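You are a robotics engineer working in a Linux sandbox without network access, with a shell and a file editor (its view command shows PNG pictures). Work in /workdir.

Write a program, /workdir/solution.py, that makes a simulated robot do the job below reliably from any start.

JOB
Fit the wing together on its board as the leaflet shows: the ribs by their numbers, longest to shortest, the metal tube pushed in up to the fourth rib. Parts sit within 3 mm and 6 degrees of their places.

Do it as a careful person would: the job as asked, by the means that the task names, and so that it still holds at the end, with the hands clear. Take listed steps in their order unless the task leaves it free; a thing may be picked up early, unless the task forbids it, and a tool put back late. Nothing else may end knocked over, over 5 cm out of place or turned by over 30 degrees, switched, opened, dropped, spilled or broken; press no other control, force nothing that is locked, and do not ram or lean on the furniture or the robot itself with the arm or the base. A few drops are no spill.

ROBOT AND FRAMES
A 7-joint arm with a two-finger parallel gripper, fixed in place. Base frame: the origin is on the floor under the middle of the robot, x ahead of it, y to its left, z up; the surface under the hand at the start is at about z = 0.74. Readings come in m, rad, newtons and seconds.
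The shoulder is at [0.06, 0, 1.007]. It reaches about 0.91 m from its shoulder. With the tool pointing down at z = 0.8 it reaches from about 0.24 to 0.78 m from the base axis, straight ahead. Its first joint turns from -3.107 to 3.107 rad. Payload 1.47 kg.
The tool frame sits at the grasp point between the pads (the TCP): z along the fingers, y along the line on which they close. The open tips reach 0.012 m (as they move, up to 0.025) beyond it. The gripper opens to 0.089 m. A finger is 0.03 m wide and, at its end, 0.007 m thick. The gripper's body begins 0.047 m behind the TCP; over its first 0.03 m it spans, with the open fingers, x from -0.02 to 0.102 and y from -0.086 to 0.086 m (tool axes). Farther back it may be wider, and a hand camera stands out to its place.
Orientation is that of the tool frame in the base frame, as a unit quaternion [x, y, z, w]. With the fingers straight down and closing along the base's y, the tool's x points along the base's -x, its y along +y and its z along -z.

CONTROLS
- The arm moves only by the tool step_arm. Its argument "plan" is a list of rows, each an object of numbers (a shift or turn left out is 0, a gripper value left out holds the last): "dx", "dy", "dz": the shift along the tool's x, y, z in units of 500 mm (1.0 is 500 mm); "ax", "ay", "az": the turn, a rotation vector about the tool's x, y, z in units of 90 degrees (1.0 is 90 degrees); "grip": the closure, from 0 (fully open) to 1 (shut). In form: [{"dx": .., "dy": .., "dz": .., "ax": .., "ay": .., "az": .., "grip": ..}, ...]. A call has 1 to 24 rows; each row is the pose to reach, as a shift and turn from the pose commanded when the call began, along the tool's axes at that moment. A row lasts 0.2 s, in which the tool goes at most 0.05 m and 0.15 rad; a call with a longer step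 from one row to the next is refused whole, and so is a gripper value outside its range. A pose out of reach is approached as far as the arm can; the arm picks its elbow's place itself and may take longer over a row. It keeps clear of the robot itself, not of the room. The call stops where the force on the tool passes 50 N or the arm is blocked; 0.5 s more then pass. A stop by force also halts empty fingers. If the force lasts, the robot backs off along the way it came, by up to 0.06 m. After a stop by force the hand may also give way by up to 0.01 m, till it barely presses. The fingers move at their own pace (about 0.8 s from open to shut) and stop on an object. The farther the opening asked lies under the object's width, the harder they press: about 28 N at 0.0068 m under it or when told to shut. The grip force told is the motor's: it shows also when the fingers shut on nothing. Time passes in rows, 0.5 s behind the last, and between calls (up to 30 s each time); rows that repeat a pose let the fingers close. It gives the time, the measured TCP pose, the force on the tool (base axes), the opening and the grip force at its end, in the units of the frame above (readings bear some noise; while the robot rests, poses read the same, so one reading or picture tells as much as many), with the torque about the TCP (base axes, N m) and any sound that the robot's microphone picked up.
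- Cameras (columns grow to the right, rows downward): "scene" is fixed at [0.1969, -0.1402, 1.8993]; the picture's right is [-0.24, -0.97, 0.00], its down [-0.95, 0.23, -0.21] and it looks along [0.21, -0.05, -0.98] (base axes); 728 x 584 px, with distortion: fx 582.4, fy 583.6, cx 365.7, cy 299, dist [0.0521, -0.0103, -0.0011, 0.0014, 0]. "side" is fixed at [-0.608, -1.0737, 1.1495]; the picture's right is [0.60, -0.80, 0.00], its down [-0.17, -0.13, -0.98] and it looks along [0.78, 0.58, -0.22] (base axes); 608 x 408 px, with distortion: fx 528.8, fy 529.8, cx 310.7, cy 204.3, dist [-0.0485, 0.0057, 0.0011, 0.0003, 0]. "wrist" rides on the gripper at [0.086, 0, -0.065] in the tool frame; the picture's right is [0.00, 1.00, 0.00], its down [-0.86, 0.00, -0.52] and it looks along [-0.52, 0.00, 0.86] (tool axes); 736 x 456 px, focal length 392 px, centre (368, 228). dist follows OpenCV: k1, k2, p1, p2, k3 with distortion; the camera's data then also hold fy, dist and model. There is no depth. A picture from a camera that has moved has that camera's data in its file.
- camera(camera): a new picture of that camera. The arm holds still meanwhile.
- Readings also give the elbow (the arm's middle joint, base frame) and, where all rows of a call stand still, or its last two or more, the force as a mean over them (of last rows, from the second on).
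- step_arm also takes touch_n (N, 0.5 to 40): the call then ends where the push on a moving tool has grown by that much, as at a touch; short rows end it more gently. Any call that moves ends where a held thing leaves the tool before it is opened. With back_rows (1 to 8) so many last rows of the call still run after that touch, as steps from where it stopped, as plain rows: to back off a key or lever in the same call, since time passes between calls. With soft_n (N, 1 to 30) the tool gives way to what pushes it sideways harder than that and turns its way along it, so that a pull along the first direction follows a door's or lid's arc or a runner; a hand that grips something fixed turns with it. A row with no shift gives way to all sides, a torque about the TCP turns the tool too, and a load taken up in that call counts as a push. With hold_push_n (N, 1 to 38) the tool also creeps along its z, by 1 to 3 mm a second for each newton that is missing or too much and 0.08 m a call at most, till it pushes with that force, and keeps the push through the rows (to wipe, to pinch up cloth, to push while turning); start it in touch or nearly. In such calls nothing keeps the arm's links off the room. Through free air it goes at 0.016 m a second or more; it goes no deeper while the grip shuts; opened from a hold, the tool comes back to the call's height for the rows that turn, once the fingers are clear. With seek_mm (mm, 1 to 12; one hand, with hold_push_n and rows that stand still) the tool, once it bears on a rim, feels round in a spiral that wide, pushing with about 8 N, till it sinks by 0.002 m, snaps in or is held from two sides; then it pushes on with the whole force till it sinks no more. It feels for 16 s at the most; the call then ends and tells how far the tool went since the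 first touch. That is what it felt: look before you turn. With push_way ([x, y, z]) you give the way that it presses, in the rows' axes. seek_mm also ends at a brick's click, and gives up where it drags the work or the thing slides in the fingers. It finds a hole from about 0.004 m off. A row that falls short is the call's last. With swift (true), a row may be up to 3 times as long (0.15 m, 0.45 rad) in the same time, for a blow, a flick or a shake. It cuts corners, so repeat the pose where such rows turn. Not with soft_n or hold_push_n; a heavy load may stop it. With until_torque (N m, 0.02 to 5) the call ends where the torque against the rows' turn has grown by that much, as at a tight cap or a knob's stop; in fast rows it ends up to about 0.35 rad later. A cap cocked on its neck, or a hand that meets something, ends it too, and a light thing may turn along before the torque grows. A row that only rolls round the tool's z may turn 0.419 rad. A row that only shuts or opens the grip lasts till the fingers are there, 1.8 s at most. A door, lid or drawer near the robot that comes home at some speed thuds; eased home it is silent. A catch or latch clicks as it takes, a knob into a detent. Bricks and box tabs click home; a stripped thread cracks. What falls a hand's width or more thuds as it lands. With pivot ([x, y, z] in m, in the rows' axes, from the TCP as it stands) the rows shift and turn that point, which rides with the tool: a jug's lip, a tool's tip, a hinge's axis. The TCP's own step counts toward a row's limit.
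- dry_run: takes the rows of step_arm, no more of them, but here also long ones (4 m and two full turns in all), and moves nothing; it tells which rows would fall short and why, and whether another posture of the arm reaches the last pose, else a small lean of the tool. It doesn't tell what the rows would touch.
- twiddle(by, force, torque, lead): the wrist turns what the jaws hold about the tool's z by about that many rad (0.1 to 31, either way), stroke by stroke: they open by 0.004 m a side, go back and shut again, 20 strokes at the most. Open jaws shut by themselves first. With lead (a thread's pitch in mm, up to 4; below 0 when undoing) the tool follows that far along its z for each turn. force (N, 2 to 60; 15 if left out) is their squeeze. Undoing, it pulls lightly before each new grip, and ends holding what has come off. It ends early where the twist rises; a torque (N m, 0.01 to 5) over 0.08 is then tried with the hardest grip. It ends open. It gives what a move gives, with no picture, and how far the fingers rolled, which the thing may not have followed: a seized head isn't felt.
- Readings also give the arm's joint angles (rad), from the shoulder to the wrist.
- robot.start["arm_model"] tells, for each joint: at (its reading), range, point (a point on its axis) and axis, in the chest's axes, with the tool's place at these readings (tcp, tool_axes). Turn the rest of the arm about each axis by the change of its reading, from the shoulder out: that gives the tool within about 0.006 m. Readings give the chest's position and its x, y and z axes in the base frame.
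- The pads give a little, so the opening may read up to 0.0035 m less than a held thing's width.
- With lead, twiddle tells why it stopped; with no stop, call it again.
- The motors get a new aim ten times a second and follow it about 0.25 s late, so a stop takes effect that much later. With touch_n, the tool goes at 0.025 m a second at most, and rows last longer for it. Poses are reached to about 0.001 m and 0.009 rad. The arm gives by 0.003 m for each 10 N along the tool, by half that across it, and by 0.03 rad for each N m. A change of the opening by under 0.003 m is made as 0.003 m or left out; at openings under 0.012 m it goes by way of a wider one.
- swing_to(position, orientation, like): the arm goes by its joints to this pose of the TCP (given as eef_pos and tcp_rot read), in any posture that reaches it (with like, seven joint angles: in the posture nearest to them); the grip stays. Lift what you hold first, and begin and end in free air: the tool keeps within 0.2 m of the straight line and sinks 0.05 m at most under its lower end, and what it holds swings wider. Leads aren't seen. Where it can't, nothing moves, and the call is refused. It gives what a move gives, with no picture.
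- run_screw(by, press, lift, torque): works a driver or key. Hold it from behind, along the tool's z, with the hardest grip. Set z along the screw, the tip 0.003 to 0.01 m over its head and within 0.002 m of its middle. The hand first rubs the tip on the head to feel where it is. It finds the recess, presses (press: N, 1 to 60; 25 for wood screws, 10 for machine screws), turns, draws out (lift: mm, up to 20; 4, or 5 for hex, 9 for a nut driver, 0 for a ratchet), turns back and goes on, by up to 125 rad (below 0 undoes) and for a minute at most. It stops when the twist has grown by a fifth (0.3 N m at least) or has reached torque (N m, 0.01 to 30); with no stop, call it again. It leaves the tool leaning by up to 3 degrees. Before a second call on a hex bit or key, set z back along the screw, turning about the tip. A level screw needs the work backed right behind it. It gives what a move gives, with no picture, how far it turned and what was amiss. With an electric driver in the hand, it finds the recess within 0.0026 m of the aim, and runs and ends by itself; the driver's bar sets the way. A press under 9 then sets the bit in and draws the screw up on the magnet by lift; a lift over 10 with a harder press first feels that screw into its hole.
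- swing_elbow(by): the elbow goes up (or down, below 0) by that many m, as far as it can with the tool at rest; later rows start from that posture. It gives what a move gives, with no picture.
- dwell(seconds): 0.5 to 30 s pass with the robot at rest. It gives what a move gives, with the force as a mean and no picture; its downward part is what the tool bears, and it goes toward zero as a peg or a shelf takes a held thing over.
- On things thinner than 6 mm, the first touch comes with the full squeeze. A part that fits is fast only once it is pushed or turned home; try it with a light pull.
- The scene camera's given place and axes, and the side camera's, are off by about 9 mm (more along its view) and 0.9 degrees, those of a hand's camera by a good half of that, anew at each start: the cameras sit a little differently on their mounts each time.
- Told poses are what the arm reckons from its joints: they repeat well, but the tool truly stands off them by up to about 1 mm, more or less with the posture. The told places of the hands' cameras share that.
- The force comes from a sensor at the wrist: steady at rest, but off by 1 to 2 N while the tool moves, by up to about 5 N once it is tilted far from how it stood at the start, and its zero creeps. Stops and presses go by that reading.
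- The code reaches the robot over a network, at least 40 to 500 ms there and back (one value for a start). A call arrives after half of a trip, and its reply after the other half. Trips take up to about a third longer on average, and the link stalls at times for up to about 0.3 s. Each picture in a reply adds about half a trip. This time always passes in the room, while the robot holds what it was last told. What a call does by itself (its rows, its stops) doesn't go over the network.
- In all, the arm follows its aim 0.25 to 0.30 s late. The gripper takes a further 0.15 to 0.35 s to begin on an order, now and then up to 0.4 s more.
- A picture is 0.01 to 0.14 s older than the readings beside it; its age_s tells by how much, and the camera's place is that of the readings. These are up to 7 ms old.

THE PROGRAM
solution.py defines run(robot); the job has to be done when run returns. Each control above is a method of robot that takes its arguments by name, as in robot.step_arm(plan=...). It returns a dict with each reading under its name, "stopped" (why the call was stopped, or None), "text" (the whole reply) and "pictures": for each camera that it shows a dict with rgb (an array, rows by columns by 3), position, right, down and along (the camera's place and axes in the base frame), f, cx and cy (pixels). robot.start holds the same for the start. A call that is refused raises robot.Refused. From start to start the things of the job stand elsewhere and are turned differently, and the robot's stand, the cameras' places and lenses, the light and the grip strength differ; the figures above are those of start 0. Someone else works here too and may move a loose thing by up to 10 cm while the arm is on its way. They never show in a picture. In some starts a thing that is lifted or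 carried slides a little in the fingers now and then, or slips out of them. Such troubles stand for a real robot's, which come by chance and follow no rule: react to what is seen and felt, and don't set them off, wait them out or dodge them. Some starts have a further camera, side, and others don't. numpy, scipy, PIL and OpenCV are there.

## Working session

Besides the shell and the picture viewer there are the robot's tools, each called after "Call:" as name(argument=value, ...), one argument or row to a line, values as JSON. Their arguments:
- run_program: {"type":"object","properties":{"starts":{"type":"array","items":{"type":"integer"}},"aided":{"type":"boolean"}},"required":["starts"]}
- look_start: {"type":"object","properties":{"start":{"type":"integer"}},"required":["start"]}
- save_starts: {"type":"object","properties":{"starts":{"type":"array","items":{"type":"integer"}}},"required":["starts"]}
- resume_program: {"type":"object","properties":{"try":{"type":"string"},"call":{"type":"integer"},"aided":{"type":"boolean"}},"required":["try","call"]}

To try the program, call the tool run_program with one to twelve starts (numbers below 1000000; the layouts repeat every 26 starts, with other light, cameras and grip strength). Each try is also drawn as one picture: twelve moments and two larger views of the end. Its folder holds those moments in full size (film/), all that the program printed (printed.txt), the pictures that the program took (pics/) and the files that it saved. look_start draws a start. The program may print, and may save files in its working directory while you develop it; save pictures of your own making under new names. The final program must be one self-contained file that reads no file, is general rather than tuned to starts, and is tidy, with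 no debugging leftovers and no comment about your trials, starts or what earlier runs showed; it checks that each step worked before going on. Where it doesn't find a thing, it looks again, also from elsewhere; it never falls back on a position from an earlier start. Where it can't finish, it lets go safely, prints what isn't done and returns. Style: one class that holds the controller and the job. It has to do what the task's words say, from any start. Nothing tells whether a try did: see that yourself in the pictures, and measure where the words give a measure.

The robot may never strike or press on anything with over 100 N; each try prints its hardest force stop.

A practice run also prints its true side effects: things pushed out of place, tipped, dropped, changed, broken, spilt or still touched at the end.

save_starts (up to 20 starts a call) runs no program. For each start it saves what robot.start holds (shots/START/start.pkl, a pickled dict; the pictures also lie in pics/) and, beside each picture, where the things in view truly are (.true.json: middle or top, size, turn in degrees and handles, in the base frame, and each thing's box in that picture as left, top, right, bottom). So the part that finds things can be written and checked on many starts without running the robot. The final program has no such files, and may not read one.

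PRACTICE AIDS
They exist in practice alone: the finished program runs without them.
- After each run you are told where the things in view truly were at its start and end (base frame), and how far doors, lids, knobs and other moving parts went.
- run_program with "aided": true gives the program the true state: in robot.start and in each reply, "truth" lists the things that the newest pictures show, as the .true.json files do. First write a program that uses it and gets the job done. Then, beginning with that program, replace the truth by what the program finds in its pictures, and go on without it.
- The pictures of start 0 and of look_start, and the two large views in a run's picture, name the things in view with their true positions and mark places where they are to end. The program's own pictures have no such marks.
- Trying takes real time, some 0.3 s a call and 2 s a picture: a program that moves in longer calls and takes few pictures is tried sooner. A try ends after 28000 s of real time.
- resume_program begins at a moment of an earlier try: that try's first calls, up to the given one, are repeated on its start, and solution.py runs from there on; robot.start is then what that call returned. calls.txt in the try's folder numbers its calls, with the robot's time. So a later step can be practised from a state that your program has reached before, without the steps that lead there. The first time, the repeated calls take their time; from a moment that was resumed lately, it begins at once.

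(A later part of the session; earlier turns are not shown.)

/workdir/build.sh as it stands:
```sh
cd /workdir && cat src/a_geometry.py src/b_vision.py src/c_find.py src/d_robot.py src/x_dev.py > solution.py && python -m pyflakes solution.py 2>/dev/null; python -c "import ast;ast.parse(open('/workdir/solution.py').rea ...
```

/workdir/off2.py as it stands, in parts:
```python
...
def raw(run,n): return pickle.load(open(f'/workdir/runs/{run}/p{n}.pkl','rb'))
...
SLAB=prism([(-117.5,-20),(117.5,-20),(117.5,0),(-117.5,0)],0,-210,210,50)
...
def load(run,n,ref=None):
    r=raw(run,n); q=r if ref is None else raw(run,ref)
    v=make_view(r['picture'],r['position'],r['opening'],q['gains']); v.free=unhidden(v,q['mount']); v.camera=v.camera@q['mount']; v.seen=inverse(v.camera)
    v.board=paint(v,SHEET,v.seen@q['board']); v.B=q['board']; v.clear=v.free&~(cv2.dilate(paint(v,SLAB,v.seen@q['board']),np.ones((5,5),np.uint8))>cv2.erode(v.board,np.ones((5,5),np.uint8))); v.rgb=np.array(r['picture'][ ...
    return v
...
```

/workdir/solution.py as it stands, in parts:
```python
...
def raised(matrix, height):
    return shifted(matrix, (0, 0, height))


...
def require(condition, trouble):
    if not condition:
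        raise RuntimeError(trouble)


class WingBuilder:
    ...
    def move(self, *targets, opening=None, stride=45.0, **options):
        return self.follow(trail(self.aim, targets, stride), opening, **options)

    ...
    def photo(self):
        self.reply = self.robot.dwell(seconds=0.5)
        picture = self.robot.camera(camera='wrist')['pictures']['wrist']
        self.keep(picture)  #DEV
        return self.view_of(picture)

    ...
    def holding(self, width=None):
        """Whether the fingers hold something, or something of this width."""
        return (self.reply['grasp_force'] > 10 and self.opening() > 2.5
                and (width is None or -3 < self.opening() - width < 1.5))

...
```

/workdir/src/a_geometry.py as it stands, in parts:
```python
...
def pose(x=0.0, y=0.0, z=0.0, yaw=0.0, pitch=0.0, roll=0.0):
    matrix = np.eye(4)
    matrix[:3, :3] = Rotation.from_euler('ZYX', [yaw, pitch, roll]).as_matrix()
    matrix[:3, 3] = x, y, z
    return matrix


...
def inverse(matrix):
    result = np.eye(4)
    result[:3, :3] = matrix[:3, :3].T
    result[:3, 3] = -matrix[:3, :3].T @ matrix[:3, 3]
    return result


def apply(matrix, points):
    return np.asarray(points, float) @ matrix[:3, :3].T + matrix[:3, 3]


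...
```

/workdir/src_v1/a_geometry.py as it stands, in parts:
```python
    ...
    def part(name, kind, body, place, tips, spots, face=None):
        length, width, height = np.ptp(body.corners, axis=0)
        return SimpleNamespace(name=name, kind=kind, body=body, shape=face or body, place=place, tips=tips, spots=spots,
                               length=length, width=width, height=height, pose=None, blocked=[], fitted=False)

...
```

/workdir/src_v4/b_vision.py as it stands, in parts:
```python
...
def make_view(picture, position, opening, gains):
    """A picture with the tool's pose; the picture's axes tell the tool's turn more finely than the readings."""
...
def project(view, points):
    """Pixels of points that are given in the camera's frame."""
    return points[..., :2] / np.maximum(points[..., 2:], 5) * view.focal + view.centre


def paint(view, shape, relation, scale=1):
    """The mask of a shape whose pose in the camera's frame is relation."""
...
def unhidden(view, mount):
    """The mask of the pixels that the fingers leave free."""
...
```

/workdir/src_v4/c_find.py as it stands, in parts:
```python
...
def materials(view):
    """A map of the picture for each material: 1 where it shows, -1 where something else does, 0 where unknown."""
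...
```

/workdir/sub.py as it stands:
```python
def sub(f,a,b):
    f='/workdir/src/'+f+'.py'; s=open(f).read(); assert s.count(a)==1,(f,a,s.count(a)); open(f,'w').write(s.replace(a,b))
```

View /workdir/v/a.png

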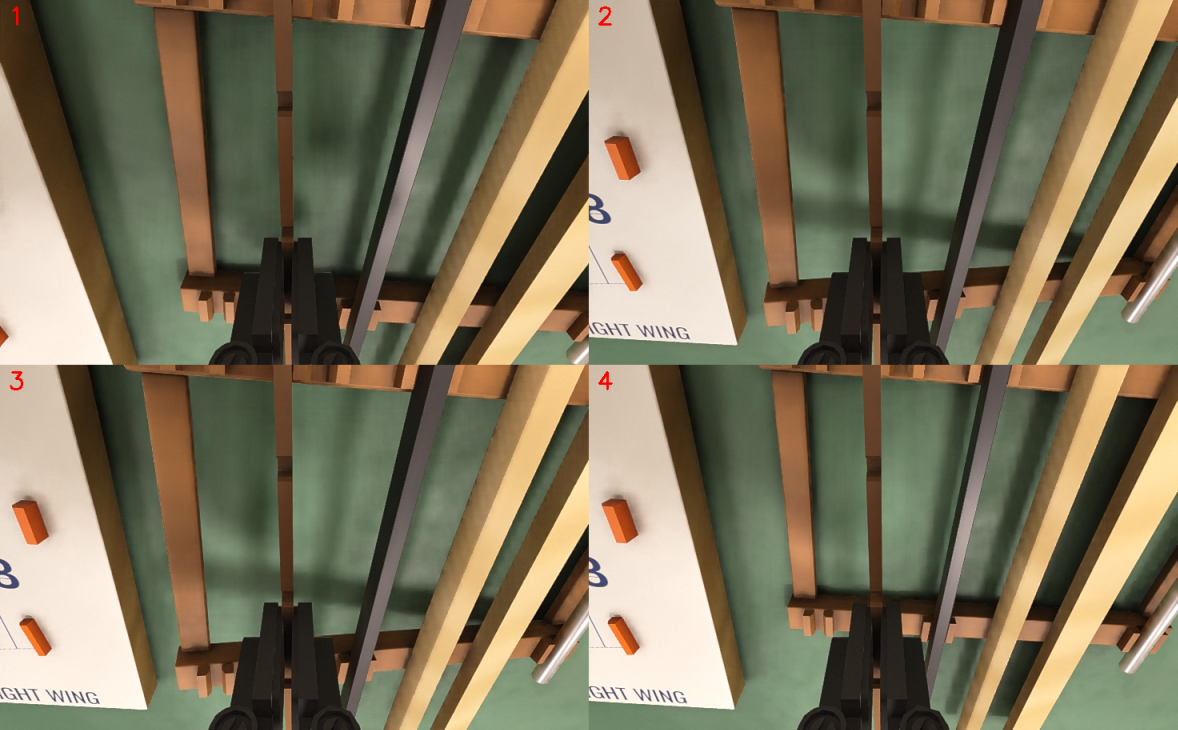

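```bash
cd /workdir && python - <<'E'
from sub import sub
sub('c_find','''def upright(part, place):''','''def clings(before, after, place, height):
    """Whether the wood beside a part has come along with it, when the part was lifted between two views."""
    points = apply(place, list(product(range(-140, 141, 2), (-34, -28, -22, -16, -10, 10, 16, 22, 28, 34), [0])))
    signs = []
    for view, lift in ((before, 0), (after, 0), (after, height)):
        pixels = project(view, apply(view.seen, points + (0, 0, lift))).astype(np.float32)[None]
        signs.append(cv2.remap(materials(view)['rib'], pixels[..., 0], pixels[..., 1], cv2.INTER_NEAREST)[0])
    was, stayed, came = np.array(signs)[:, np.all(signs, 0)]
    print('clings', (came != was).sum(), (stayed != was).sum(), len(was))  #DEV
    return 1.3 * (came != was).sum() + 8 < (stayed != was).sum()


def upright(part, place):''')
E
python - <<'E'
from off2 import *
b=load('018_start16',16); ref=b.raw
place=pose(604.4,51.3,753.7,np.radians(50.4))
def ld(run,n):
    r=raw(run,n); v=make_view(r['picture'],r['position'],r['opening'],ref['gains']); v.free=unhidden(v,ref['mount']); v.camera=v.camera@ref['mount']; v.seen=inverse(v.camera); v.board=paint(v,SHEET,v.seen@ref['board']); v.clear=v.free&~(cv2.dilate(paint(v,SLAB,v.seen@ref['board']),np.ones((5,5),np.uint8))>cv2.erode(v.board,np.ones((5,5),np.uint8))); return v
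for n in (2,3,4): print(clings(b,ld('024_start16',n),place,30))
E
```

```text
clings 24 99 480
True
clings 19 100 482
True
clings 169 4 480
False
```

```bash
cd /workdir && python - <<'E'
from sub import sub
sub('d_robot','''        self.move(raised(self.aim, 30), stride=8)
        require(self.holding(), 'it slipped out of the fingers')

''','''        self.lift(part, place, view)

    def lift(self, part, place, view):
        """Lifts the held part; a strip whose rest comes along is set down again and peeled off, one end first."""
        start = self.aim
        self.move(raised(start, 30), stride=8)
        for side in (1, -1, None):
            require(self.holding(), 'it slipped out of the fingers')
            if part.length < 300 or not clings(view, self.photo(), place, 30):
                return
            require(side, 'it is wedged in its rest')
            self.move(start, stride=4, touch_n=4)
            pivot = place @ pose(inverse(self.held)[0, 3] + 70 * side)
            self.move(*[pivot @ pose(pitch=side * angle) @ inverse(pivot) @ start for angle in np.linspace(0.01, 0.08, 8)])
            self.move(raised(self.aim, 10), raised(start, 30), stride=3)

''')
E
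sh build.sh && echo "LIMIT = 9" >> solution.py
```

```text
(no output)
```

Call:
run_program(
  starts=[42,57,62,30,31,33,34,35,36,37,38,39],
)

```text
start 42: the program ran to its end; ended at 1223 s after 785 calls; force stops 0; side effects: none; picture: runs/025_start42/film.png
truly, at the start (base frame, m): main spar middle [0.606, 0.095, 0.759], turned 46.0 degrees; rear spar middle [0.605, 0.052, 0.759], turned 50.0 degrees; leading edge middle [0.673, 0.028, 0.759], turned 46.0 degrees; trailing edge middle [0.702, 0.0, 0.756], turned 46.0 degrees; carbon spar middle [0.65, 0.05, 0.756], turned 46.0 degrees; joiner tube middle [0.731, -0.028, 0.756], turned 46.0 degrees; plywood rib middle [0.276, 0.688, 0.757], turned -81.0 degrees; plywood rib middle [0.287, 0.611, 0.757], turned -81.0 degrees; plywood rib middle [0.268, 0.74, 0.756], turned -81.0 degrees; plywood rib middle [0.295, 0.56, 0.756], turned -81.0 degrees; plywood rib middle [0.279, 0.662, 0.756], turned -81.0 degrees; plywood rib middle [0.272, 0.714, 0.755], turned -81.0 degrees; plywood rib middle [0.291, 0.585, 0.755], turned -81.0 degrees; plywood rib middle [0.283, 0.637, 0.754], turned -81.0 degrees; wing tip block middle [0.163, 0.453, 0.748], turned 56.0 degrees; building board middle [0.407, 0.265, 0.753], turned -45.0 degrees
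truly, at the end (base frame, m): main spar middle [0.432, 0.296, 0.767], turned -45.0 degrees; rear spar middle [0.384, 0.248, 0.766], turned -42.0 degrees; leading edge middle [0.462, 0.328, 0.767], turned -47.0 degrees; trailing edge middle [0.353, 0.218, 0.764], turned -39.0 degrees; carbon spar middle [0.443, 0.314, 0.777], turned -45.0 degrees; joiner tube middle [0.731, -0.026, 0.756], turned 46.0 degrees; plywood rib middle [0.297, 0.38, 0.773], turned -45.0 degrees; plywood rib middle [0.329, 0.351, 0.773], turned -45.0 degrees; plywood rib middle [0.361, 0.32, 0.772], turned -45.0 degrees; plywood rib middle [0.394, 0.29, 0.772], turned -45.0 degrees; plywood rib middle [0.426, 0.26, 0.772], turned -45.0 degrees; plywood rib middle [0.458, 0.23, 0.771], turned -45.0 degrees; plywood rib middle [0.49, 0.2, 0.771], turned -45.0 degrees; plywood rib middle [0.522, 0.17, 0.77], turned -45.0 degrees; wing tip block middle [0.163, 0.453, 0.748], turned 56.0 degrees; building board middle [0.407, 0.265, 0.753], turned -45.0 degrees
clings 97 5 435
clings 18 84 430
clings 20 87 436
clings 139 8 433
clings 114 8 395
clings 55 24 403
clings 82 8 417
carbon spar: it does not sit in its place
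clings 184 21 416
carbon spar: it does not sit in its place
clings 222 56 414
carbon spar: it does not sit in its place
clings 241 34 414
carbon spar: it does not sit in its place
carbon spar: the fingers did not get round it
carbon spar: the fingers did not get round it
clings 156 56 411
carbon spar: it does not sit in its place
carbon spar: the fingers did not get round it
clings 174 38 405
carbon spar: it does not sit in its place
dev limit

start 57: the program ran to its end; ended at 1151 s after 827 calls; force stops 0; side effects: wing rib5 is still touched; picture: runs/025_start57/film.png
truly, at the start (base frame, m): main spar middle [0.686, 0.154, 0.759], turned 48.0 degrees; rear spar middle [0.759, 0.173, 0.758], turned 48.0 degrees; leading edge middle [0.756, 0.09, 0.759], turned 48.0 degrees; trailing edge middle [0.786, 0.063, 0.756], turned 48.0 degrees; carbon spar middle [0.732, 0.111, 0.756], turned 48.0 degrees; joiner tube middle [0.816, 0.036, 0.756], turned 48.0 degrees; plywood rib middle [0.224, 0.66, 0.757], turned -63.0 degrees; plywood rib middle [0.259, 0.59, 0.757], turned -63.0 degrees; plywood rib middle [0.2, 0.707, 0.756], turned -63.0 degrees; plywood rib middle [0.282, 0.544, 0.756], turned -63.0 degrees; plywood rib middle [0.235, 0.637, 0.756], turned -63.0 degrees; plywood rib middle [0.212, 0.683, 0.755], turned -63.0 degrees; plywood rib middle [0.27, 0.567, 0.755], turned -63.0 degrees; plywood rib middle [0.247, 0.614, 0.754], turned -63.0 degrees; wing tip block middle [0.199, 0.39, 0.748], turned -136.0 degrees; building board middle [0.477, 0.336, 0.753], turned -45.0 degrees
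truly, at the end (base frame, m): main spar middle [0.503, 0.367, 0.767], turned -45.0 degrees; rear spar middle [0.455, 0.319, 0.766], turned -42.0 degrees; leading edge middle [0.533, 0.398, 0.767], turned -47.0 degrees; trailing edge middle [0.424, 0.289, 0.764], turned -39.0 degrees; carbon spar middle [0.517, 0.382, 0.777], turned -45.0 degrees; joiner tube middle [0.407, 0.426, 0.772], turned -45.0 degrees; plywood rib middle [0.369, 0.452, 0.773], turned -45.0 degrees; plywood rib middle [0.401, 0.421, 0.773], turned -45.0 degrees; plywood rib middle [0.433, 0.391, 0.772], turned -45.0 degrees; plywood rib middle [0.465, 0.361, 0.772], turned -45.0 degrees; plywood rib middle [0.497, 0.331, 0.772], turned -45.0 degrees; plywood rib middle [0.529, 0.301, 0.771], turned -45.0 degrees; plywood rib middle [0.561, 0.271, 0.771], turned -45.0 degrees; plywood rib middle [0.593, 0.24, 0.77], turned -45.0 degrees; wing tip block middle [0.605, 0.228, 0.768], turned -45.0 degrees; building board middle [0.477, 0.336, 0.753], turned -45.0 degrees
clings 121 3 451
clings 145 5 448
clings 103 6 410
clings 94 28 384
clings 79 3 433
carbon spar: it has left its place
clings 168 39 433
carbon spar: it does not sit in its place
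carbon spar: the fingers did not get round it
carbon spar: the fingers did not get round it
carbon spar: the fingers did not get round it
clings 198 50 431
carbon spar: it does not sit in its place
carbon spar: the fingers did not get round it
clings 204 34 433
carbon spar: it does not sit in its place
clings 198 38 433
carbon spar: it does not sit in its place
carbon spar: the fingers did not get round it
dev limit

start 62: the program ran to its end; ended at 1151 s after 797 calls; force stops 0; side effects: wing rib4 is still touched; picture: runs/025_start62/film.png
truly, at the start (base frame, m): main spar middle [0.437, -0.406, 0.759], turned 0.0 degrees; rear spar middle [0.437, -0.438, 0.758], turned 0.0 degrees; leading edge middle [0.49, -0.66, 0.747], turned 167.0 degrees; trailing edge middle [0.436, -0.541, 0.756], turned 0.0 degrees; carbon spar middle [0.436, -0.469, 0.756], turned 0.0 degrees; joiner tube middle [0.435, -0.582, 0.756], turned 0.0 degrees; plywood rib middle [0.409, 0.288, 0.757], turned -87.0 degrees; plywood rib middle [0.413, 0.21, 0.757], turned -87.0 degrees; plywood rib middle [0.406, 0.34, 0.756], turned -87.0 degrees; plywood rib middle [0.416, 0.158, 0.756], turned -87.0 degrees; plywood rib middle [0.41, 0.262, 0.756], turned -87.0 degrees; plywood rib middle [0.407, 0.314, 0.755], turned -87.0 degrees; plywood rib middle [0.414, 0.184, 0.755], turned -87.0 degrees; plywood rib middle [0.411, 0.236, 0.754], turned -87.0 degrees; wing tip block middle [0.541, 0.339, 0.748], turned -13.0 degrees; building board middle [0.425, -0.15, 0.753], turned -90.0 degrees
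truly, at the end (base frame, m): main spar middle [0.465, -0.147, 0.767], turned -90.0 degrees; rear spar middle [0.397, -0.147, 0.766], turned -87.0 degrees; leading edge middle [0.507, -0.146, 0.767], turned -92.0 degrees; trailing edge middle [0.354, -0.145, 0.764], turned -85.0 degrees; carbon spar middle [0.485, -0.145, 0.777], turned -90.0 degrees; joiner tube middle [0.438, -0.037, 0.772], turned -90.0 degrees; plywood rib middle [0.429, 0.008, 0.773], turned -90.0 degrees; plywood rib middle [0.43, -0.036, 0.773], turned -90.0 degrees; plywood rib middle [0.432, -0.08, 0.772], turned -90.0 degrees; plywood rib middle [0.433, -0.124, 0.772], turned -90.0 degrees; plywood rib middle [0.435, -0.168, 0.772], turned -90.0 degrees; plywood rib middle [0.436, -0.212, 0.771], turned -90.0 degrees; plywood rib middle [0.437, -0.256, 0.771], turned -90.0 degrees; plywood rib middle [0.439, -0.3, 0.77], turned -90.0 degrees; wing tip block middle [0.438, -0.318, 0.768], turned -90.0 degrees; building board middle [0.425, -0.15, 0.753], turned -90.0 degrees
clings 141 3 418
clings 155 4 474
clings 25 0 434
clings 65 27 428
clings 109 1 456
carbon spar: it has left its place
carbon spar: the fingers did not get round it
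carbon spar: the fingers did not get round it
clings 150 41 453
carbon spar: it does not sit in its place
carbon spar: the fingers did not get round it
clings 145 41 453
carbon spar: it does not sit in its place
clings 153 22 457
carbon spar: it does not sit in its place
carbon spar: the fingers did not get round it
clings 150 45 457
carbon spar: it does not sit in its place
carbon spar: the fingers did not get round it
dev limit

start 30: the program ran to its end; ended at 1272 s after 952 calls; force stops 0; side effects: none; picture: runs/025_start30/film.png
truly, at the start (base frame, m): main spar middle [0.661, 0.213, 0.759], turned 48.0 degrees; rear spar middle [0.685, 0.192, 0.758], turned 48.0 degrees; leading edge middle [0.731, 0.149, 0.759], turned 48.0 degrees; trailing edge middle [0.761, 0.123, 0.756], turned 48.0 degrees; carbon spar middle [0.707, 0.17, 0.756], turned 48.0 degrees; joiner tube middle [0.792, 0.096, 0.756], turned 48.0 degrees; plywood rib middle [0.17, 0.645, 0.757], turned -28.0 degrees; plywood rib middle [0.239, 0.608, 0.757], turned -28.0 degrees; plywood rib middle [0.124, 0.67, 0.756], turned -28.0 degrees; plywood rib middle [0.285, 0.584, 0.756], turned -28.0 degrees; plywood rib middle [0.193, 0.633, 0.756], turned -28.0 degrees; plywood rib middle [0.147, 0.658, 0.755], turned -28.0 degrees; plywood rib middle [0.262, 0.596, 0.755], turned -28.0 degrees; plywood rib middle [0.216, 0.621, 0.754], turned -28.0 degrees; wing tip block middle [0.02, 0.763, 0.748], turned 153.0 degrees; building board middle [0.407, 0.336, 0.753], turned -45.0 degrees
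truly, at the end (base frame, m): main spar middle [0.432, 0.367, 0.767], turned -45.0 degrees; rear spar middle [0.384, 0.319, 0.766], turned -42.0 degrees; leading edge middle [0.461, 0.399, 0.767], turned -47.0 degrees; trailing edge middle [0.353, 0.29, 0.764], turned -39.0 degrees; carbon spar middle [0.445, 0.382, 0.777], turned -45.0 degrees; joiner tube middle [0.791, 0.096, 0.756], turned 48.0 degrees; plywood rib middle [0.297, 0.452, 0.773], turned -45.0 degrees; plywood rib middle [0.329, 0.422, 0.773], turned -45.0 degrees; plywood rib middle [0.361, 0.392, 0.772], turned -45.0 degrees; plywood rib middle [0.393, 0.361, 0.772], turned -45.0 degrees; plywood rib middle [0.426, 0.331, 0.772], turned -45.0 degrees; plywood rib middle [0.458, 0.301, 0.771], turned -45.0 degrees; plywood rib middle [0.49, 0.271, 0.771], turned -45.0 degrees; plywood rib middle [0.522, 0.241, 0.77], turned -45.0 degrees; wing tip block middle [0.539, 0.225, 0.776], turned -47.0 degrees; strip rest middle [0.725, 0.154, 0.748], turned -42.0 degrees
clings 115 4 471
clings 149 13 467
clings 101 0 425
clings 23 1 420
clings 95 0 455
tip block: it does not sit in its place
tip block: it is nowhere to be seen
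tip block: it is nowhere to be seen
tip block: it is nowhere to be seen
tip block: it is nowhere to be seen
tip block: it is nowhere to be seen
tip block: it is nowhere to be seen
tip block: it is nowhere to be seen
tip block: it is nowhere to be seen
dev limit

start 31: the program ran to its end; ended at 1275 s after 799 calls; force stops 0; side effects: wing rib4 is still touched; picture: runs/025_start31/film.png
truly, at the start (base frame, m): main spar middle [0.686, 0.154, 0.759], turned 48.0 degrees; rear spar middle [0.759, 0.173, 0.758], turned 48.0 degrees; leading edge middle [0.756, 0.09, 0.759], turned 48.0 degrees; trailing edge middle [0.786, 0.063, 0.756], turned 48.0 degrees; carbon spar middle [0.732, 0.111, 0.756], turned 48.0 degrees; joiner tube middle [0.816, 0.036, 0.756], turned 48.0 degrees; plywood rib middle [0.224, 0.66, 0.757], turned -63.0 degrees; plywood rib middle [0.259, 0.59, 0.757], turned -63.0 degrees; plywood rib middle [0.2, 0.707, 0.756], turned -63.0 degrees; plywood rib middle [0.282, 0.544, 0.756], turned -63.0 degrees; plywood rib middle [0.235, 0.637, 0.756], turned -63.0 degrees; plywood rib middle [0.212, 0.683, 0.755], turned -63.0 degrees; plywood rib middle [0.27, 0.567, 0.755], turned -63.0 degrees; plywood rib middle [0.247, 0.614, 0.754], turned -63.0 degrees; wing tip block middle [0.199, 0.39, 0.748], turned -136.0 degrees; building board middle [0.477, 0.336, 0.753], turned -45.0 degrees
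truly, at the end (base frame, m): main spar middle [0.503, 0.367, 0.767], turned -45.0 degrees; rear spar middle [0.456, 0.319, 0.766], turned -42.0 degrees; leading edge middle [0.533, 0.398, 0.767], turned -47.0 degrees; trailing edge middle [0.424, 0.289, 0.764], turned -39.0 degrees; carbon spar middle [0.515, 0.383, 0.777], turned 135.0 degrees; joiner tube middle [0.406, 0.425, 0.772], turned -45.0 degrees; plywood rib middle [0.368, 0.452, 0.773], turned -45.0 degrees; plywood rib middle [0.401, 0.421, 0.773], turned -45.0 degrees; plywood rib middle [0.433, 0.391, 0.772], turned -45.0 degrees; plywood rib middle [0.465, 0.361, 0.772], turned -45.0 degrees; plywood rib middle [0.497, 0.331, 0.772], turned -45.0 degrees; plywood rib middle [0.529, 0.301, 0.771], turned -45.0 degrees; plywood rib middle [0.561, 0.271, 0.771], turned -45.0 degrees; plywood rib middle [0.593, 0.24, 0.77], turned -45.0 degrees; wing tip block middle [0.605, 0.228, 0.768], turned -45.0 degrees; building board middle [0.477, 0.336, 0.753], turned -45.0 degrees
clings 93 6 482
clings 115 6 470
clings 114 30 441
clings 105 29 391
rib 7: it slipped out of the fingers
stray 1.57
clings 102 2 462
carbon spar: it has left its place
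clings 242 37 462
carbon spar: it does not sit in its place
clings 216 41 459
carbon spar: it does not sit in its place
carbon spar: the fingers did not get round it
carbon spar: the fingers did not get round it
clings 210 35 461
carbon spar: it does not sit in its place
clings 196 46 458
carbon spar: it does not sit in its place
clings 197 37 461
carbon spar: it does not sit in its place
carbon spar: the fingers did not get round it
dev limit

start 33: the program ran to its end; ended at 975 s after 671 calls; force stops 0; side effects: none; picture: runs/025_start33/film.png
truly, at the start (base frame, m): main spar middle [0.641, 0.242, 0.747], turned 43.0 degrees; rear spar middle [0.597, 0.113, 0.758], turned 47.0 degrees; leading edge middle [0.643, 0.07, 0.759], turned 47.0 degrees; trailing edge middle [0.672, 0.043, 0.756], turned 47.0 degrees; carbon spar middle [0.619, 0.092, 0.756], turned 47.0 degrees; joiner tube middle [0.702, 0.015, 0.756], turned 47.0 degrees; plywood rib middle [0.106, 0.657, 0.757], turned -39.0 degrees; plywood rib middle [0.167, 0.608, 0.757], turned -39.0 degrees; plywood rib middle [0.066, 0.69, 0.756], turned -39.0 degrees; plywood rib middle [0.207, 0.575, 0.756], turned -39.0 degrees; plywood rib middle [0.126, 0.64, 0.756], turned -39.0 degrees; plywood rib middle [0.086, 0.673, 0.755], turned -39.0 degrees; plywood rib middle [0.187, 0.591, 0.755], turned -39.0 degrees; plywood rib middle [0.146, 0.624, 0.754], turned -39.0 degrees; wing tip block middle [-0.073, 0.636, 0.748], turned 42.0 degrees; building board middle [0.336, 0.336, 0.753], turned -45.0 degrees
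truly, at the end (base frame, m): main spar middle [0.364, 0.363, 0.767], turned -45.0 degrees; rear spar middle [0.316, 0.316, 0.766], turned -42.0 degrees; leading edge middle [0.394, 0.394, 0.767], turned -47.0 degrees; trailing edge middle [0.285, 0.286, 0.764], turned -39.0 degrees; carbon spar middle [0.62, 0.092, 0.756], turned 47.0 degrees; joiner tube middle [0.703, 0.015, 0.756], turned 47.0 degrees; plywood rib middle [0.23, 0.448, 0.773], turned -45.0 degrees; plywood rib middle [0.262, 0.418, 0.773], turned -45.0 degrees; plywood rib middle [0.294, 0.388, 0.772], turned -45.0 degrees; plywood rib middle [0.326, 0.358, 0.772], turned -45.0 degrees; plywood rib middle [0.358, 0.327, 0.772], turned -45.0 degrees; plywood rib middle [0.39, 0.297, 0.771], turned -45.0 degrees; plywood rib middle [0.187, 0.591, 0.755], turned -39.0 degrees; plywood rib middle [0.147, 0.624, 0.754], turned -39.0 degrees; wing tip block middle [-0.073, 0.636, 0.748], turned 42.0 degrees; building board middle [0.339, 0.332, 0.753], turned -45.0 degrees
main spar: the fingers did not get round it
clings 11 0 439
clings 103 6 441
clings 96 4 415
clings 65 17 437
rib 4: it slipped out of the fingers
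rib 4: the fingers did not get round it
rib 4: the fingers did not get round it
rib 4: the fingers did not get round it
rib 4: the fingers did not get round it
rib 4: the fingers did not get round it
rib 6: it does not sit in its place
stray -0.02
stray -0.02
stray -0.02
rib 6: it is no longer where it was seen
dev limit

start 34: the program ran to its end; ended at 1123 s after 757 calls; force stops 0; side effects: none; picture: runs/025_start34/film.png
truly, at the start (base frame, m): main spar middle [0.604, 0.241, 0.755], turned -132.0 degrees; rear spar middle [0.725, -0.025, 0.746], turned 50.0 degrees; leading edge middle [0.658, 0.128, 0.759], turned 44.0 degrees; trailing edge middle [0.686, 0.1, 0.756], turned 44.0 degrees; carbon spar middle [0.636, 0.151, 0.756], turned 44.0 degrees; joiner tube middle [0.715, 0.071, 0.756], turned 44.0 degrees; plywood rib middle [0.108, 0.712, 0.757], turned -70.0 degrees; plywood rib middle [0.135, 0.639, 0.757], turned -70.0 degrees; plywood rib middle [0.09, 0.761, 0.756], turned -70.0 degrees; plywood rib middle [0.153, 0.59, 0.756], turned -70.0 degrees; plywood rib middle [0.117, 0.688, 0.756], turned -70.0 degrees; plywood rib middle [0.099, 0.737, 0.755], turned -70.0 degrees; plywood rib middle [0.144, 0.615, 0.755], turned -70.0 degrees; plywood rib middle [0.126, 0.663, 0.754], turned -70.0 degrees; wing tip block middle [0.014, 0.537, 0.748], turned -169.0 degrees; building board middle [0.336, 0.336, 0.753], turned -45.0 degrees
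truly, at the end (base frame, m): main spar middle [0.361, 0.367, 0.767], turned -45.0 degrees; rear spar middle [0.314, 0.319, 0.766], turned -42.0 degrees; leading edge middle [0.391, 0.398, 0.767], turned -47.0 degrees; trailing edge middle [0.282, 0.289, 0.764], turned -39.0 degrees; carbon spar middle [0.371, 0.386, 0.777], turned -45.0 degrees; joiner tube middle [0.265, 0.425, 0.772], turned -44.0 degrees; plywood rib middle [0.227, 0.451, 0.773], turned -45.0 degrees; plywood rib middle [0.259, 0.421, 0.773], turned -45.0 degrees; plywood rib middle [0.291, 0.391, 0.772], turned -45.0 degrees; plywood rib middle [0.323, 0.361, 0.772], turned -45.0 degrees; plywood rib middle [0.355, 0.331, 0.772], turned -45.0 degrees; plywood rib middle [0.387, 0.3, 0.771], turned -45.0 degrees; plywood rib middle [0.419, 0.27, 0.771], turned -45.0 degrees; plywood rib middle [0.452, 0.24, 0.77], turned -45.0 degrees; wing tip block middle [0.463, 0.228, 0.768], turned -45.0 degrees; building board middle [0.336, 0.336, 0.753], turned -45.0 degrees
clings 70 2 431
clings 0 0 442
clings 118 2 405
clings 51 21 404
clings 82 7 427
carbon spar: it has left its place
carbon spar: the fingers did not get round it
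carbon spar: the fingers did not get round it
carbon spar: the fingers did not get round it
carbon spar: the fingers did not get round it
clings 171 37 416
carbon spar: it does not sit in its place
carbon spar: the fingers did not get round it
clings 172 31 418
carbon spar: it does not sit in its place
carbon spar: the fingers did not get round it
clings 173 44 413
carbon spar: it does not sit in its place
dev limit

start 35: the program ran to its end; ended at 1224 s after 814 calls; force stops 0; side effects: none; picture: runs/025_start35/film.png
truly, at the start (base frame, m): main spar middle [0.545, 0.237, 0.759], turned 46.0 degrees; rear spar middle [0.568, 0.214, 0.758], turned 46.0 degrees; leading edge middle [0.612, 0.17, 0.759], turned 46.0 degrees; trailing edge middle [0.641, 0.142, 0.756], turned 46.0 degrees; carbon spar middle [0.589, 0.192, 0.756], turned 46.0 degrees; joiner tube middle [0.67, 0.114, 0.756], turned 46.0 degrees; plywood rib middle [0.06, 0.722, 0.757], turned -55.0 degrees; plywood rib middle [0.105, 0.658, 0.757], turned -55.0 degrees; plywood rib middle [0.03, 0.765, 0.756], turned -55.0 degrees; plywood rib middle [0.135, 0.616, 0.756], turned -55.0 degrees; plywood rib middle [0.075, 0.701, 0.756], turned -55.0 degrees; plywood rib middle [0.045, 0.743, 0.755], turned -55.0 degrees; plywood rib middle [0.12, 0.637, 0.755], turned -55.0 degrees; plywood rib middle [0.09, 0.68, 0.754], turned -55.0 degrees; wing tip block middle [0.038, 0.538, 0.748], turned -123.0 degrees; building board middle [0.336, 0.407, 0.753], turned -45.0 degrees
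truly, at the end (base frame, m): main spar middle [0.361, 0.437, 0.767], turned -45.0 degrees; rear spar middle [0.313, 0.389, 0.766], turned -42.0 degrees; leading edge middle [0.39, 0.469, 0.767], turned -47.0 degrees; trailing edge middle [0.282, 0.359, 0.764], turned -39.0 degrees; carbon spar middle [0.374, 0.452, 0.777], turned -45.0 degrees; joiner tube middle [0.264, 0.496, 0.772], turned -45.0 degrees; plywood rib middle [0.227, 0.522, 0.773], turned -45.0 degrees; plywood rib middle [0.259, 0.492, 0.773], turned -45.0 degrees; plywood rib middle [0.291, 0.462, 0.772], turned -45.0 degrees; plywood rib middle [0.323, 0.431, 0.772], turned -45.0 degrees; plywood rib middle [0.355, 0.401, 0.772], turned -45.0 degrees; plywood rib middle [0.387, 0.371, 0.771], turned -45.0 degrees; plywood rib middle [0.419, 0.341, 0.771], turned -45.0 degrees; plywood rib middle [0.451, 0.31, 0.77], turned -45.0 degrees; wing tip block middle [0.464, 0.298, 0.768], turned -45.0 degrees; building board middle [0.335, 0.406, 0.753], turned -45.0 degrees
clings 97 5 413
clings 128 4 411
clings 99 1 375
clings 82 27 388
rib 3: it slipped out of the fingers
stray 0.67
rib 6: it slipped out of the fingers
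rib 6: it still lies on its side
clings 62 1 398
carbon spar: it has left its place
clings 189 31 397
carbon spar: it does not sit in its place
carbon spar: the fingers did not get round it
clings 133 34 393
carbon spar: the board is not where it was
carbon spar: the fingers did not get round it
carbon spar: it slipped out of the fingers
clings 193 53 395
carbon spar: it does not sit in its place
dev limit

start 36: the program ran to its end; ended at 1310 s after 756 calls; force stops 0; side effects: wing rib3 is still touched; picture: runs/025_start36/film.png
truly, at the start (base frame, m): main spar middle [0.437, -0.406, 0.759], turned 0.0 degrees; rear spar middle [0.437, -0.438, 0.758], turned 0.0 degrees; leading edge middle [0.49, -0.66, 0.747], turned 167.0 degrees; trailing edge middle [0.436, -0.541, 0.756], turned 0.0 degrees; carbon spar middle [0.436, -0.469, 0.756], turned 0.0 degrees; joiner tube middle [0.435, -0.582, 0.756], turned 0.0 degrees; plywood rib middle [0.409, 0.288, 0.757], turned -87.0 degrees; plywood rib middle [0.413, 0.21, 0.757], turned -87.0 degrees; plywood rib middle [0.406, 0.34, 0.756], turned -87.0 degrees; plywood rib middle [0.416, 0.158, 0.756], turned -87.0 degrees; plywood rib middle [0.41, 0.262, 0.756], turned -87.0 degrees; plywood rib middle [0.407, 0.314, 0.755], turned -87.0 degrees; plywood rib middle [0.414, 0.184, 0.755], turned -87.0 degrees; plywood rib middle [0.411, 0.236, 0.754], turned -87.0 degrees; wing tip block middle [0.541, 0.339, 0.748], turned -13.0 degrees; building board middle [0.425, -0.15, 0.753], turned -90.0 degrees
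truly, at the end (base frame, m): main spar middle [0.465, -0.146, 0.767], turned -90.0 degrees; rear spar middle [0.397, -0.146, 0.766], turned -87.0 degrees; leading edge middle [0.507, -0.145, 0.767], turned -92.0 degrees; trailing edge middle [0.354, -0.145, 0.764], turned -84.0 degrees; carbon spar middle [0.485, -0.145, 0.777], turned -90.0 degrees; joiner tube middle [0.438, -0.036, 0.772], turned -90.0 degrees; plywood rib middle [0.43, 0.009, 0.773], turned -90.0 degrees; plywood rib middle [0.431, -0.035, 0.773], turned -90.0 degrees; plywood rib middle [0.432, -0.079, 0.772], turned -90.0 degrees; plywood rib middle [0.434, -0.123, 0.772], turned -90.0 degrees; plywood rib middle [0.435, -0.167, 0.772], turned -90.0 degrees; plywood rib middle [0.436, -0.211, 0.771], turned -90.0 degrees; plywood rib middle [0.438, -0.255, 0.771], turned -90.0 degrees; plywood rib middle [0.439, -0.299, 0.77], turned -90.0 degrees; wing tip block middle [0.439, -0.316, 0.768], turned -90.0 degrees; building board middle [0.425, -0.149, 0.753], turned -90.0 degrees
clings 104 2 387
clings 142 0 438
clings 27 0 398
clings 78 24 382
clings 98 9 423
carbon spar: it has left its place
carbon spar: the fingers did not get round it
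carbon spar: the fingers did not get round it
carbon spar: the fingers did not get round it
carbon spar: the fingers did not get round it
clings 219 25 422
carbon spar: it does not sit in its place
carbon spar: the fingers did not get round it
carbon spar: the fingers did not get round it
clings 130 47 304
carbon spar: it does not sit in its place
carbon spar: the fingers did not get round it
dev limit

start 37: the program ran to its end; ended at 1713 s after 1107 calls; force stops 0; side effects: none; picture: runs/025_start37/film.png
truly, at the start (base frame, m): main spar middle [0.421, -0.297, 0.759], turned -1.0 degrees; rear spar middle [0.421, -0.329, 0.758], turned -1.0 degrees; leading edge middle [0.419, -0.392, 0.759], turned -1.0 degrees; trailing edge middle [0.418, -0.432, 0.756], turned -1.0 degrees; carbon spar middle [0.419, -0.36, 0.756], turned -1.0 degrees; joiner tube middle [0.418, -0.473, 0.756], turned -1.0 degrees; plywood rib middle [0.487, 0.345, 0.757], turned -97.0 degrees; plywood rib middle [0.477, 0.267, 0.757], turned -97.0 degrees; plywood rib middle [0.494, 0.396, 0.756], turned -97.0 degrees; plywood rib middle [0.471, 0.216, 0.756], turned -97.0 degrees; plywood rib middle [0.484, 0.319, 0.756], turned -97.0 degrees; plywood rib middle [0.491, 0.371, 0.755], turned -97.0 degrees; plywood rib middle [0.474, 0.242, 0.755], turned -97.0 degrees; plywood rib middle [0.481, 0.293, 0.754], turned -97.0 degrees; wing tip block middle [0.343, 0.327, 0.748], turned -8.0 degrees; building board middle [0.425, -0.05, 0.753], turned -90.0 degrees
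truly, at the end (base frame, m): main spar middle [0.465, -0.047, 0.767], turned -90.0 degrees; rear spar middle [0.397, -0.047, 0.766], turned -87.0 degrees; leading edge middle [0.508, -0.045, 0.767], turned -92.0 degrees; trailing edge middle [0.354, -0.045, 0.764], turned -84.0 degrees; carbon spar middle [0.485, -0.045, 0.777], turned -90.0 degrees; joiner tube middle [0.438, 0.063, 0.772], turned -90.0 degrees; plywood rib middle [0.43, 0.108, 0.773], turned -90.0 degrees; plywood rib middle [0.431, 0.064, 0.773], turned -90.0 degrees; plywood rib middle [0.432, 0.02, 0.772], turned -90.0 degrees; plywood rib middle [0.434, -0.024, 0.772], turned -90.0 degrees; plywood rib middle [0.435, -0.068, 0.772], turned -90.0 degrees; plywood rib middle [0.436, -0.112, 0.771], turned -90.0 degrees; plywood rib middle [0.437, -0.156, 0.771], turned -90.0 degrees; plywood rib middle [0.439, -0.2, 0.77], turned -90.0 degrees; wing tip block middle [0.439, -0.217, 0.768], turned -90.0 degrees; building board middle [0.425, -0.05, 0.753], turned -90.0 degrees
clings 97 2 331
clings 123 5 426
clings 109 1 390
clings 78 24 393
clings 68 0 406
carbon spar: it has left its place
carbon spar: it is nowhere to be seen
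carbon spar: it is nowhere to be seen
carbon spar: it is nowhere to be seen
carbon spar: it is nowhere to be seen
carbon spar: it is nowhere to be seen
carbon spar: it is nowhere to be seen
carbon spar: it is nowhere to be seen
clings 176 13 405
carbon spar: it does not sit in its place
clings 176 22 411
carbon spar: it does not sit in its place
dev limit

start 38: the program ran to its end; ended at 1713 s after 1006 calls; force stops 0; side effects: none; picture: runs/025_start38/film.png
truly, at the start (base frame, m): main spar middle [0.485, -0.355, 0.759], turned -1.0 degrees; rear spar middle [0.484, -0.387, 0.758], turned -1.0 degrees; leading edge middle [0.429, -0.636, 0.747], turned -22.0 degrees; trailing edge middle [0.482, -0.49, 0.756], turned -1.0 degrees; carbon spar middle [0.483, -0.418, 0.756], turned -1.0 degrees; joiner tube middle [0.482, -0.531, 0.756], turned -1.0 degrees; plywood rib middle [0.488, 0.317, 0.757], turned -60.0 degrees; plywood rib middle [0.526, 0.249, 0.757], turned -60.0 degrees; plywood rib middle [0.462, 0.362, 0.756], turned -60.0 degrees; plywood rib middle [0.552, 0.204, 0.756], turned -60.0 degrees; plywood rib middle [0.501, 0.295, 0.756], turned -60.0 degrees; plywood rib middle [0.475, 0.34, 0.755], turned -60.0 degrees; plywood rib middle [0.539, 0.227, 0.755], turned -60.0 degrees; plywood rib middle [0.514, 0.272, 0.754], turned -60.0 degrees; wing tip block middle [0.347, 0.197, 0.748], turned -144.0 degrees; rib rack middle [0.507, 0.283, 0.745], turned -60.0 degrees
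truly, at the end (base frame, m): main spar middle [0.465, -0.096, 0.767], turned -90.0 degrees; rear spar middle [0.398, -0.096, 0.766], turned -87.0 degrees; leading edge middle [0.508, -0.095, 0.767], turned -92.0 degrees; trailing edge middle [0.354, -0.095, 0.764], turned -85.0 degrees; carbon spar middle [0.485, -0.096, 0.777], turned -90.0 degrees; joiner tube middle [0.438, 0.013, 0.772], turned -90.0 degrees; plywood rib middle [0.43, 0.058, 0.773], turned -90.0 degrees; plywood rib middle [0.431, 0.014, 0.773], turned -90.0 degrees; plywood rib middle [0.432, -0.03, 0.772], turned -90.0 degrees; plywood rib middle [0.434, -0.074, 0.772], turned -90.0 degrees; plywood rib middle [0.435, -0.117, 0.772], turned -90.0 degrees; plywood rib middle [0.437, -0.161, 0.771], turned -90.0 degrees; plywood rib middle [0.438, -0.206, 0.771], turned -90.0 degrees; plywood rib middle [0.44, -0.25, 0.77], turned -90.0 degrees; wing tip block middle [0.439, -0.267, 0.768], turned -90.0 degrees; building board middle [0.425, -0.1, 0.753], turned -90.0 degrees
clings 94 0 366
clings 88 7 412
clings 0 0 378
clings 44 10 414
clings 61 0 407
carbon spar: it has left its place
carbon spar: it is nowhere to be seen
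carbon spar: it is nowhere to be seen
carbon spar: it is nowhere to be seen
clings 170 7 396
carbon spar: it does not sit in its place
carbon spar: the fingers did not get round it
carbon spar: it is nowhere to be seen
carbon spar: it is nowhere to be seen
carbon spar: the fingers did not get round it
clings 120 24 394
carbon spar: it does not sit in its place
dev limit

start 39: the program ran to its end; ended at 1474 s after 999 calls; force stops 0; side effects: none; picture: runs/025_start39/film.png
truly, at the start (base frame, m): main spar middle [0.727, 0.171, 0.759], turned 34.0 degrees; rear spar middle [0.744, 0.144, 0.758], turned 34.0 degrees; leading edge middle [0.778, 0.091, 0.759], turned 34.0 degrees; trailing edge middle [0.8, 0.057, 0.756], turned 34.0 degrees; carbon spar middle [0.761, 0.117, 0.756], turned 34.0 degrees; joiner tube middle [0.823, 0.024, 0.756], turned 34.0 degrees; plywood rib middle [0.253, 0.657, 0.757], turned -37.0 degrees; plywood rib middle [0.316, 0.611, 0.757], turned -37.0 degrees; plywood rib middle [0.211, 0.688, 0.756], turned -37.0 degrees; plywood rib middle [0.357, 0.58, 0.756], turned -37.0 degrees; plywood rib middle [0.274, 0.642, 0.756], turned -37.0 degrees; plywood rib middle [0.232, 0.673, 0.755], turned -37.0 degrees; plywood rib middle [0.336, 0.595, 0.755], turned -37.0 degrees; plywood rib middle [0.295, 0.626, 0.754], turned -37.0 degrees; wing tip block middle [0.159, 0.555, 0.748], turned 37.0 degrees; building board middle [0.442, 0.301, 0.753], turned -45.0 degrees
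truly, at the end (base frame, m): main spar middle [0.468, 0.331, 0.767], turned -45.0 degrees; rear spar middle [0.42, 0.283, 0.766], turned -42.0 degrees; leading edge middle [0.497, 0.363, 0.767], turned -47.0 degrees; trailing edge middle [0.388, 0.254, 0.764], turned -39.0 degrees; carbon spar middle [0.481, 0.346, 0.777], turned 135.0 degrees; joiner tube middle [0.371, 0.39, 0.772], turned -45.0 degrees; plywood rib middle [0.333, 0.416, 0.773], turned -45.0 degrees; plywood rib middle [0.365, 0.385, 0.773], turned -45.0 degrees; plywood rib middle [0.397, 0.355, 0.772], turned -45.0 degrees; plywood rib middle [0.429, 0.325, 0.772], turned -45.0 degrees; plywood rib middle [0.461, 0.295, 0.772], turned -45.0 degrees; plywood rib middle [0.494, 0.265, 0.771], turned -45.0 degrees; plywood rib middle [0.526, 0.235, 0.771], turned -45.0 degrees; plywood rib middle [0.558, 0.205, 0.77], turned -45.0 degrees; wing tip block middle [0.57, 0.192, 0.768], turned -45.0 degrees; building board middle [0.442, 0.301, 0.753], turned -45.0 degrees
clings 103 0 461
rear spar: it is nowhere to be seen
clings 98 1 462
clings 132 9 433
clings 94 6 390
clings 158 17 443
tube: it does not go through the holes
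carbon spar: it has left its place
carbon spar: the fingers did not get round it
clings 211 53 440
carbon spar: it does not sit in its place
carbon spar: the fingers did not get round it
clings 212 34 444
carbon spar: it does not sit in its place
carbon spar: the fingers did not get round it
clings 222 32 450
carbon spar: it does not sit in its place
clings 204 28 447
carbon spar: it does not sit in its place
dev limit
```

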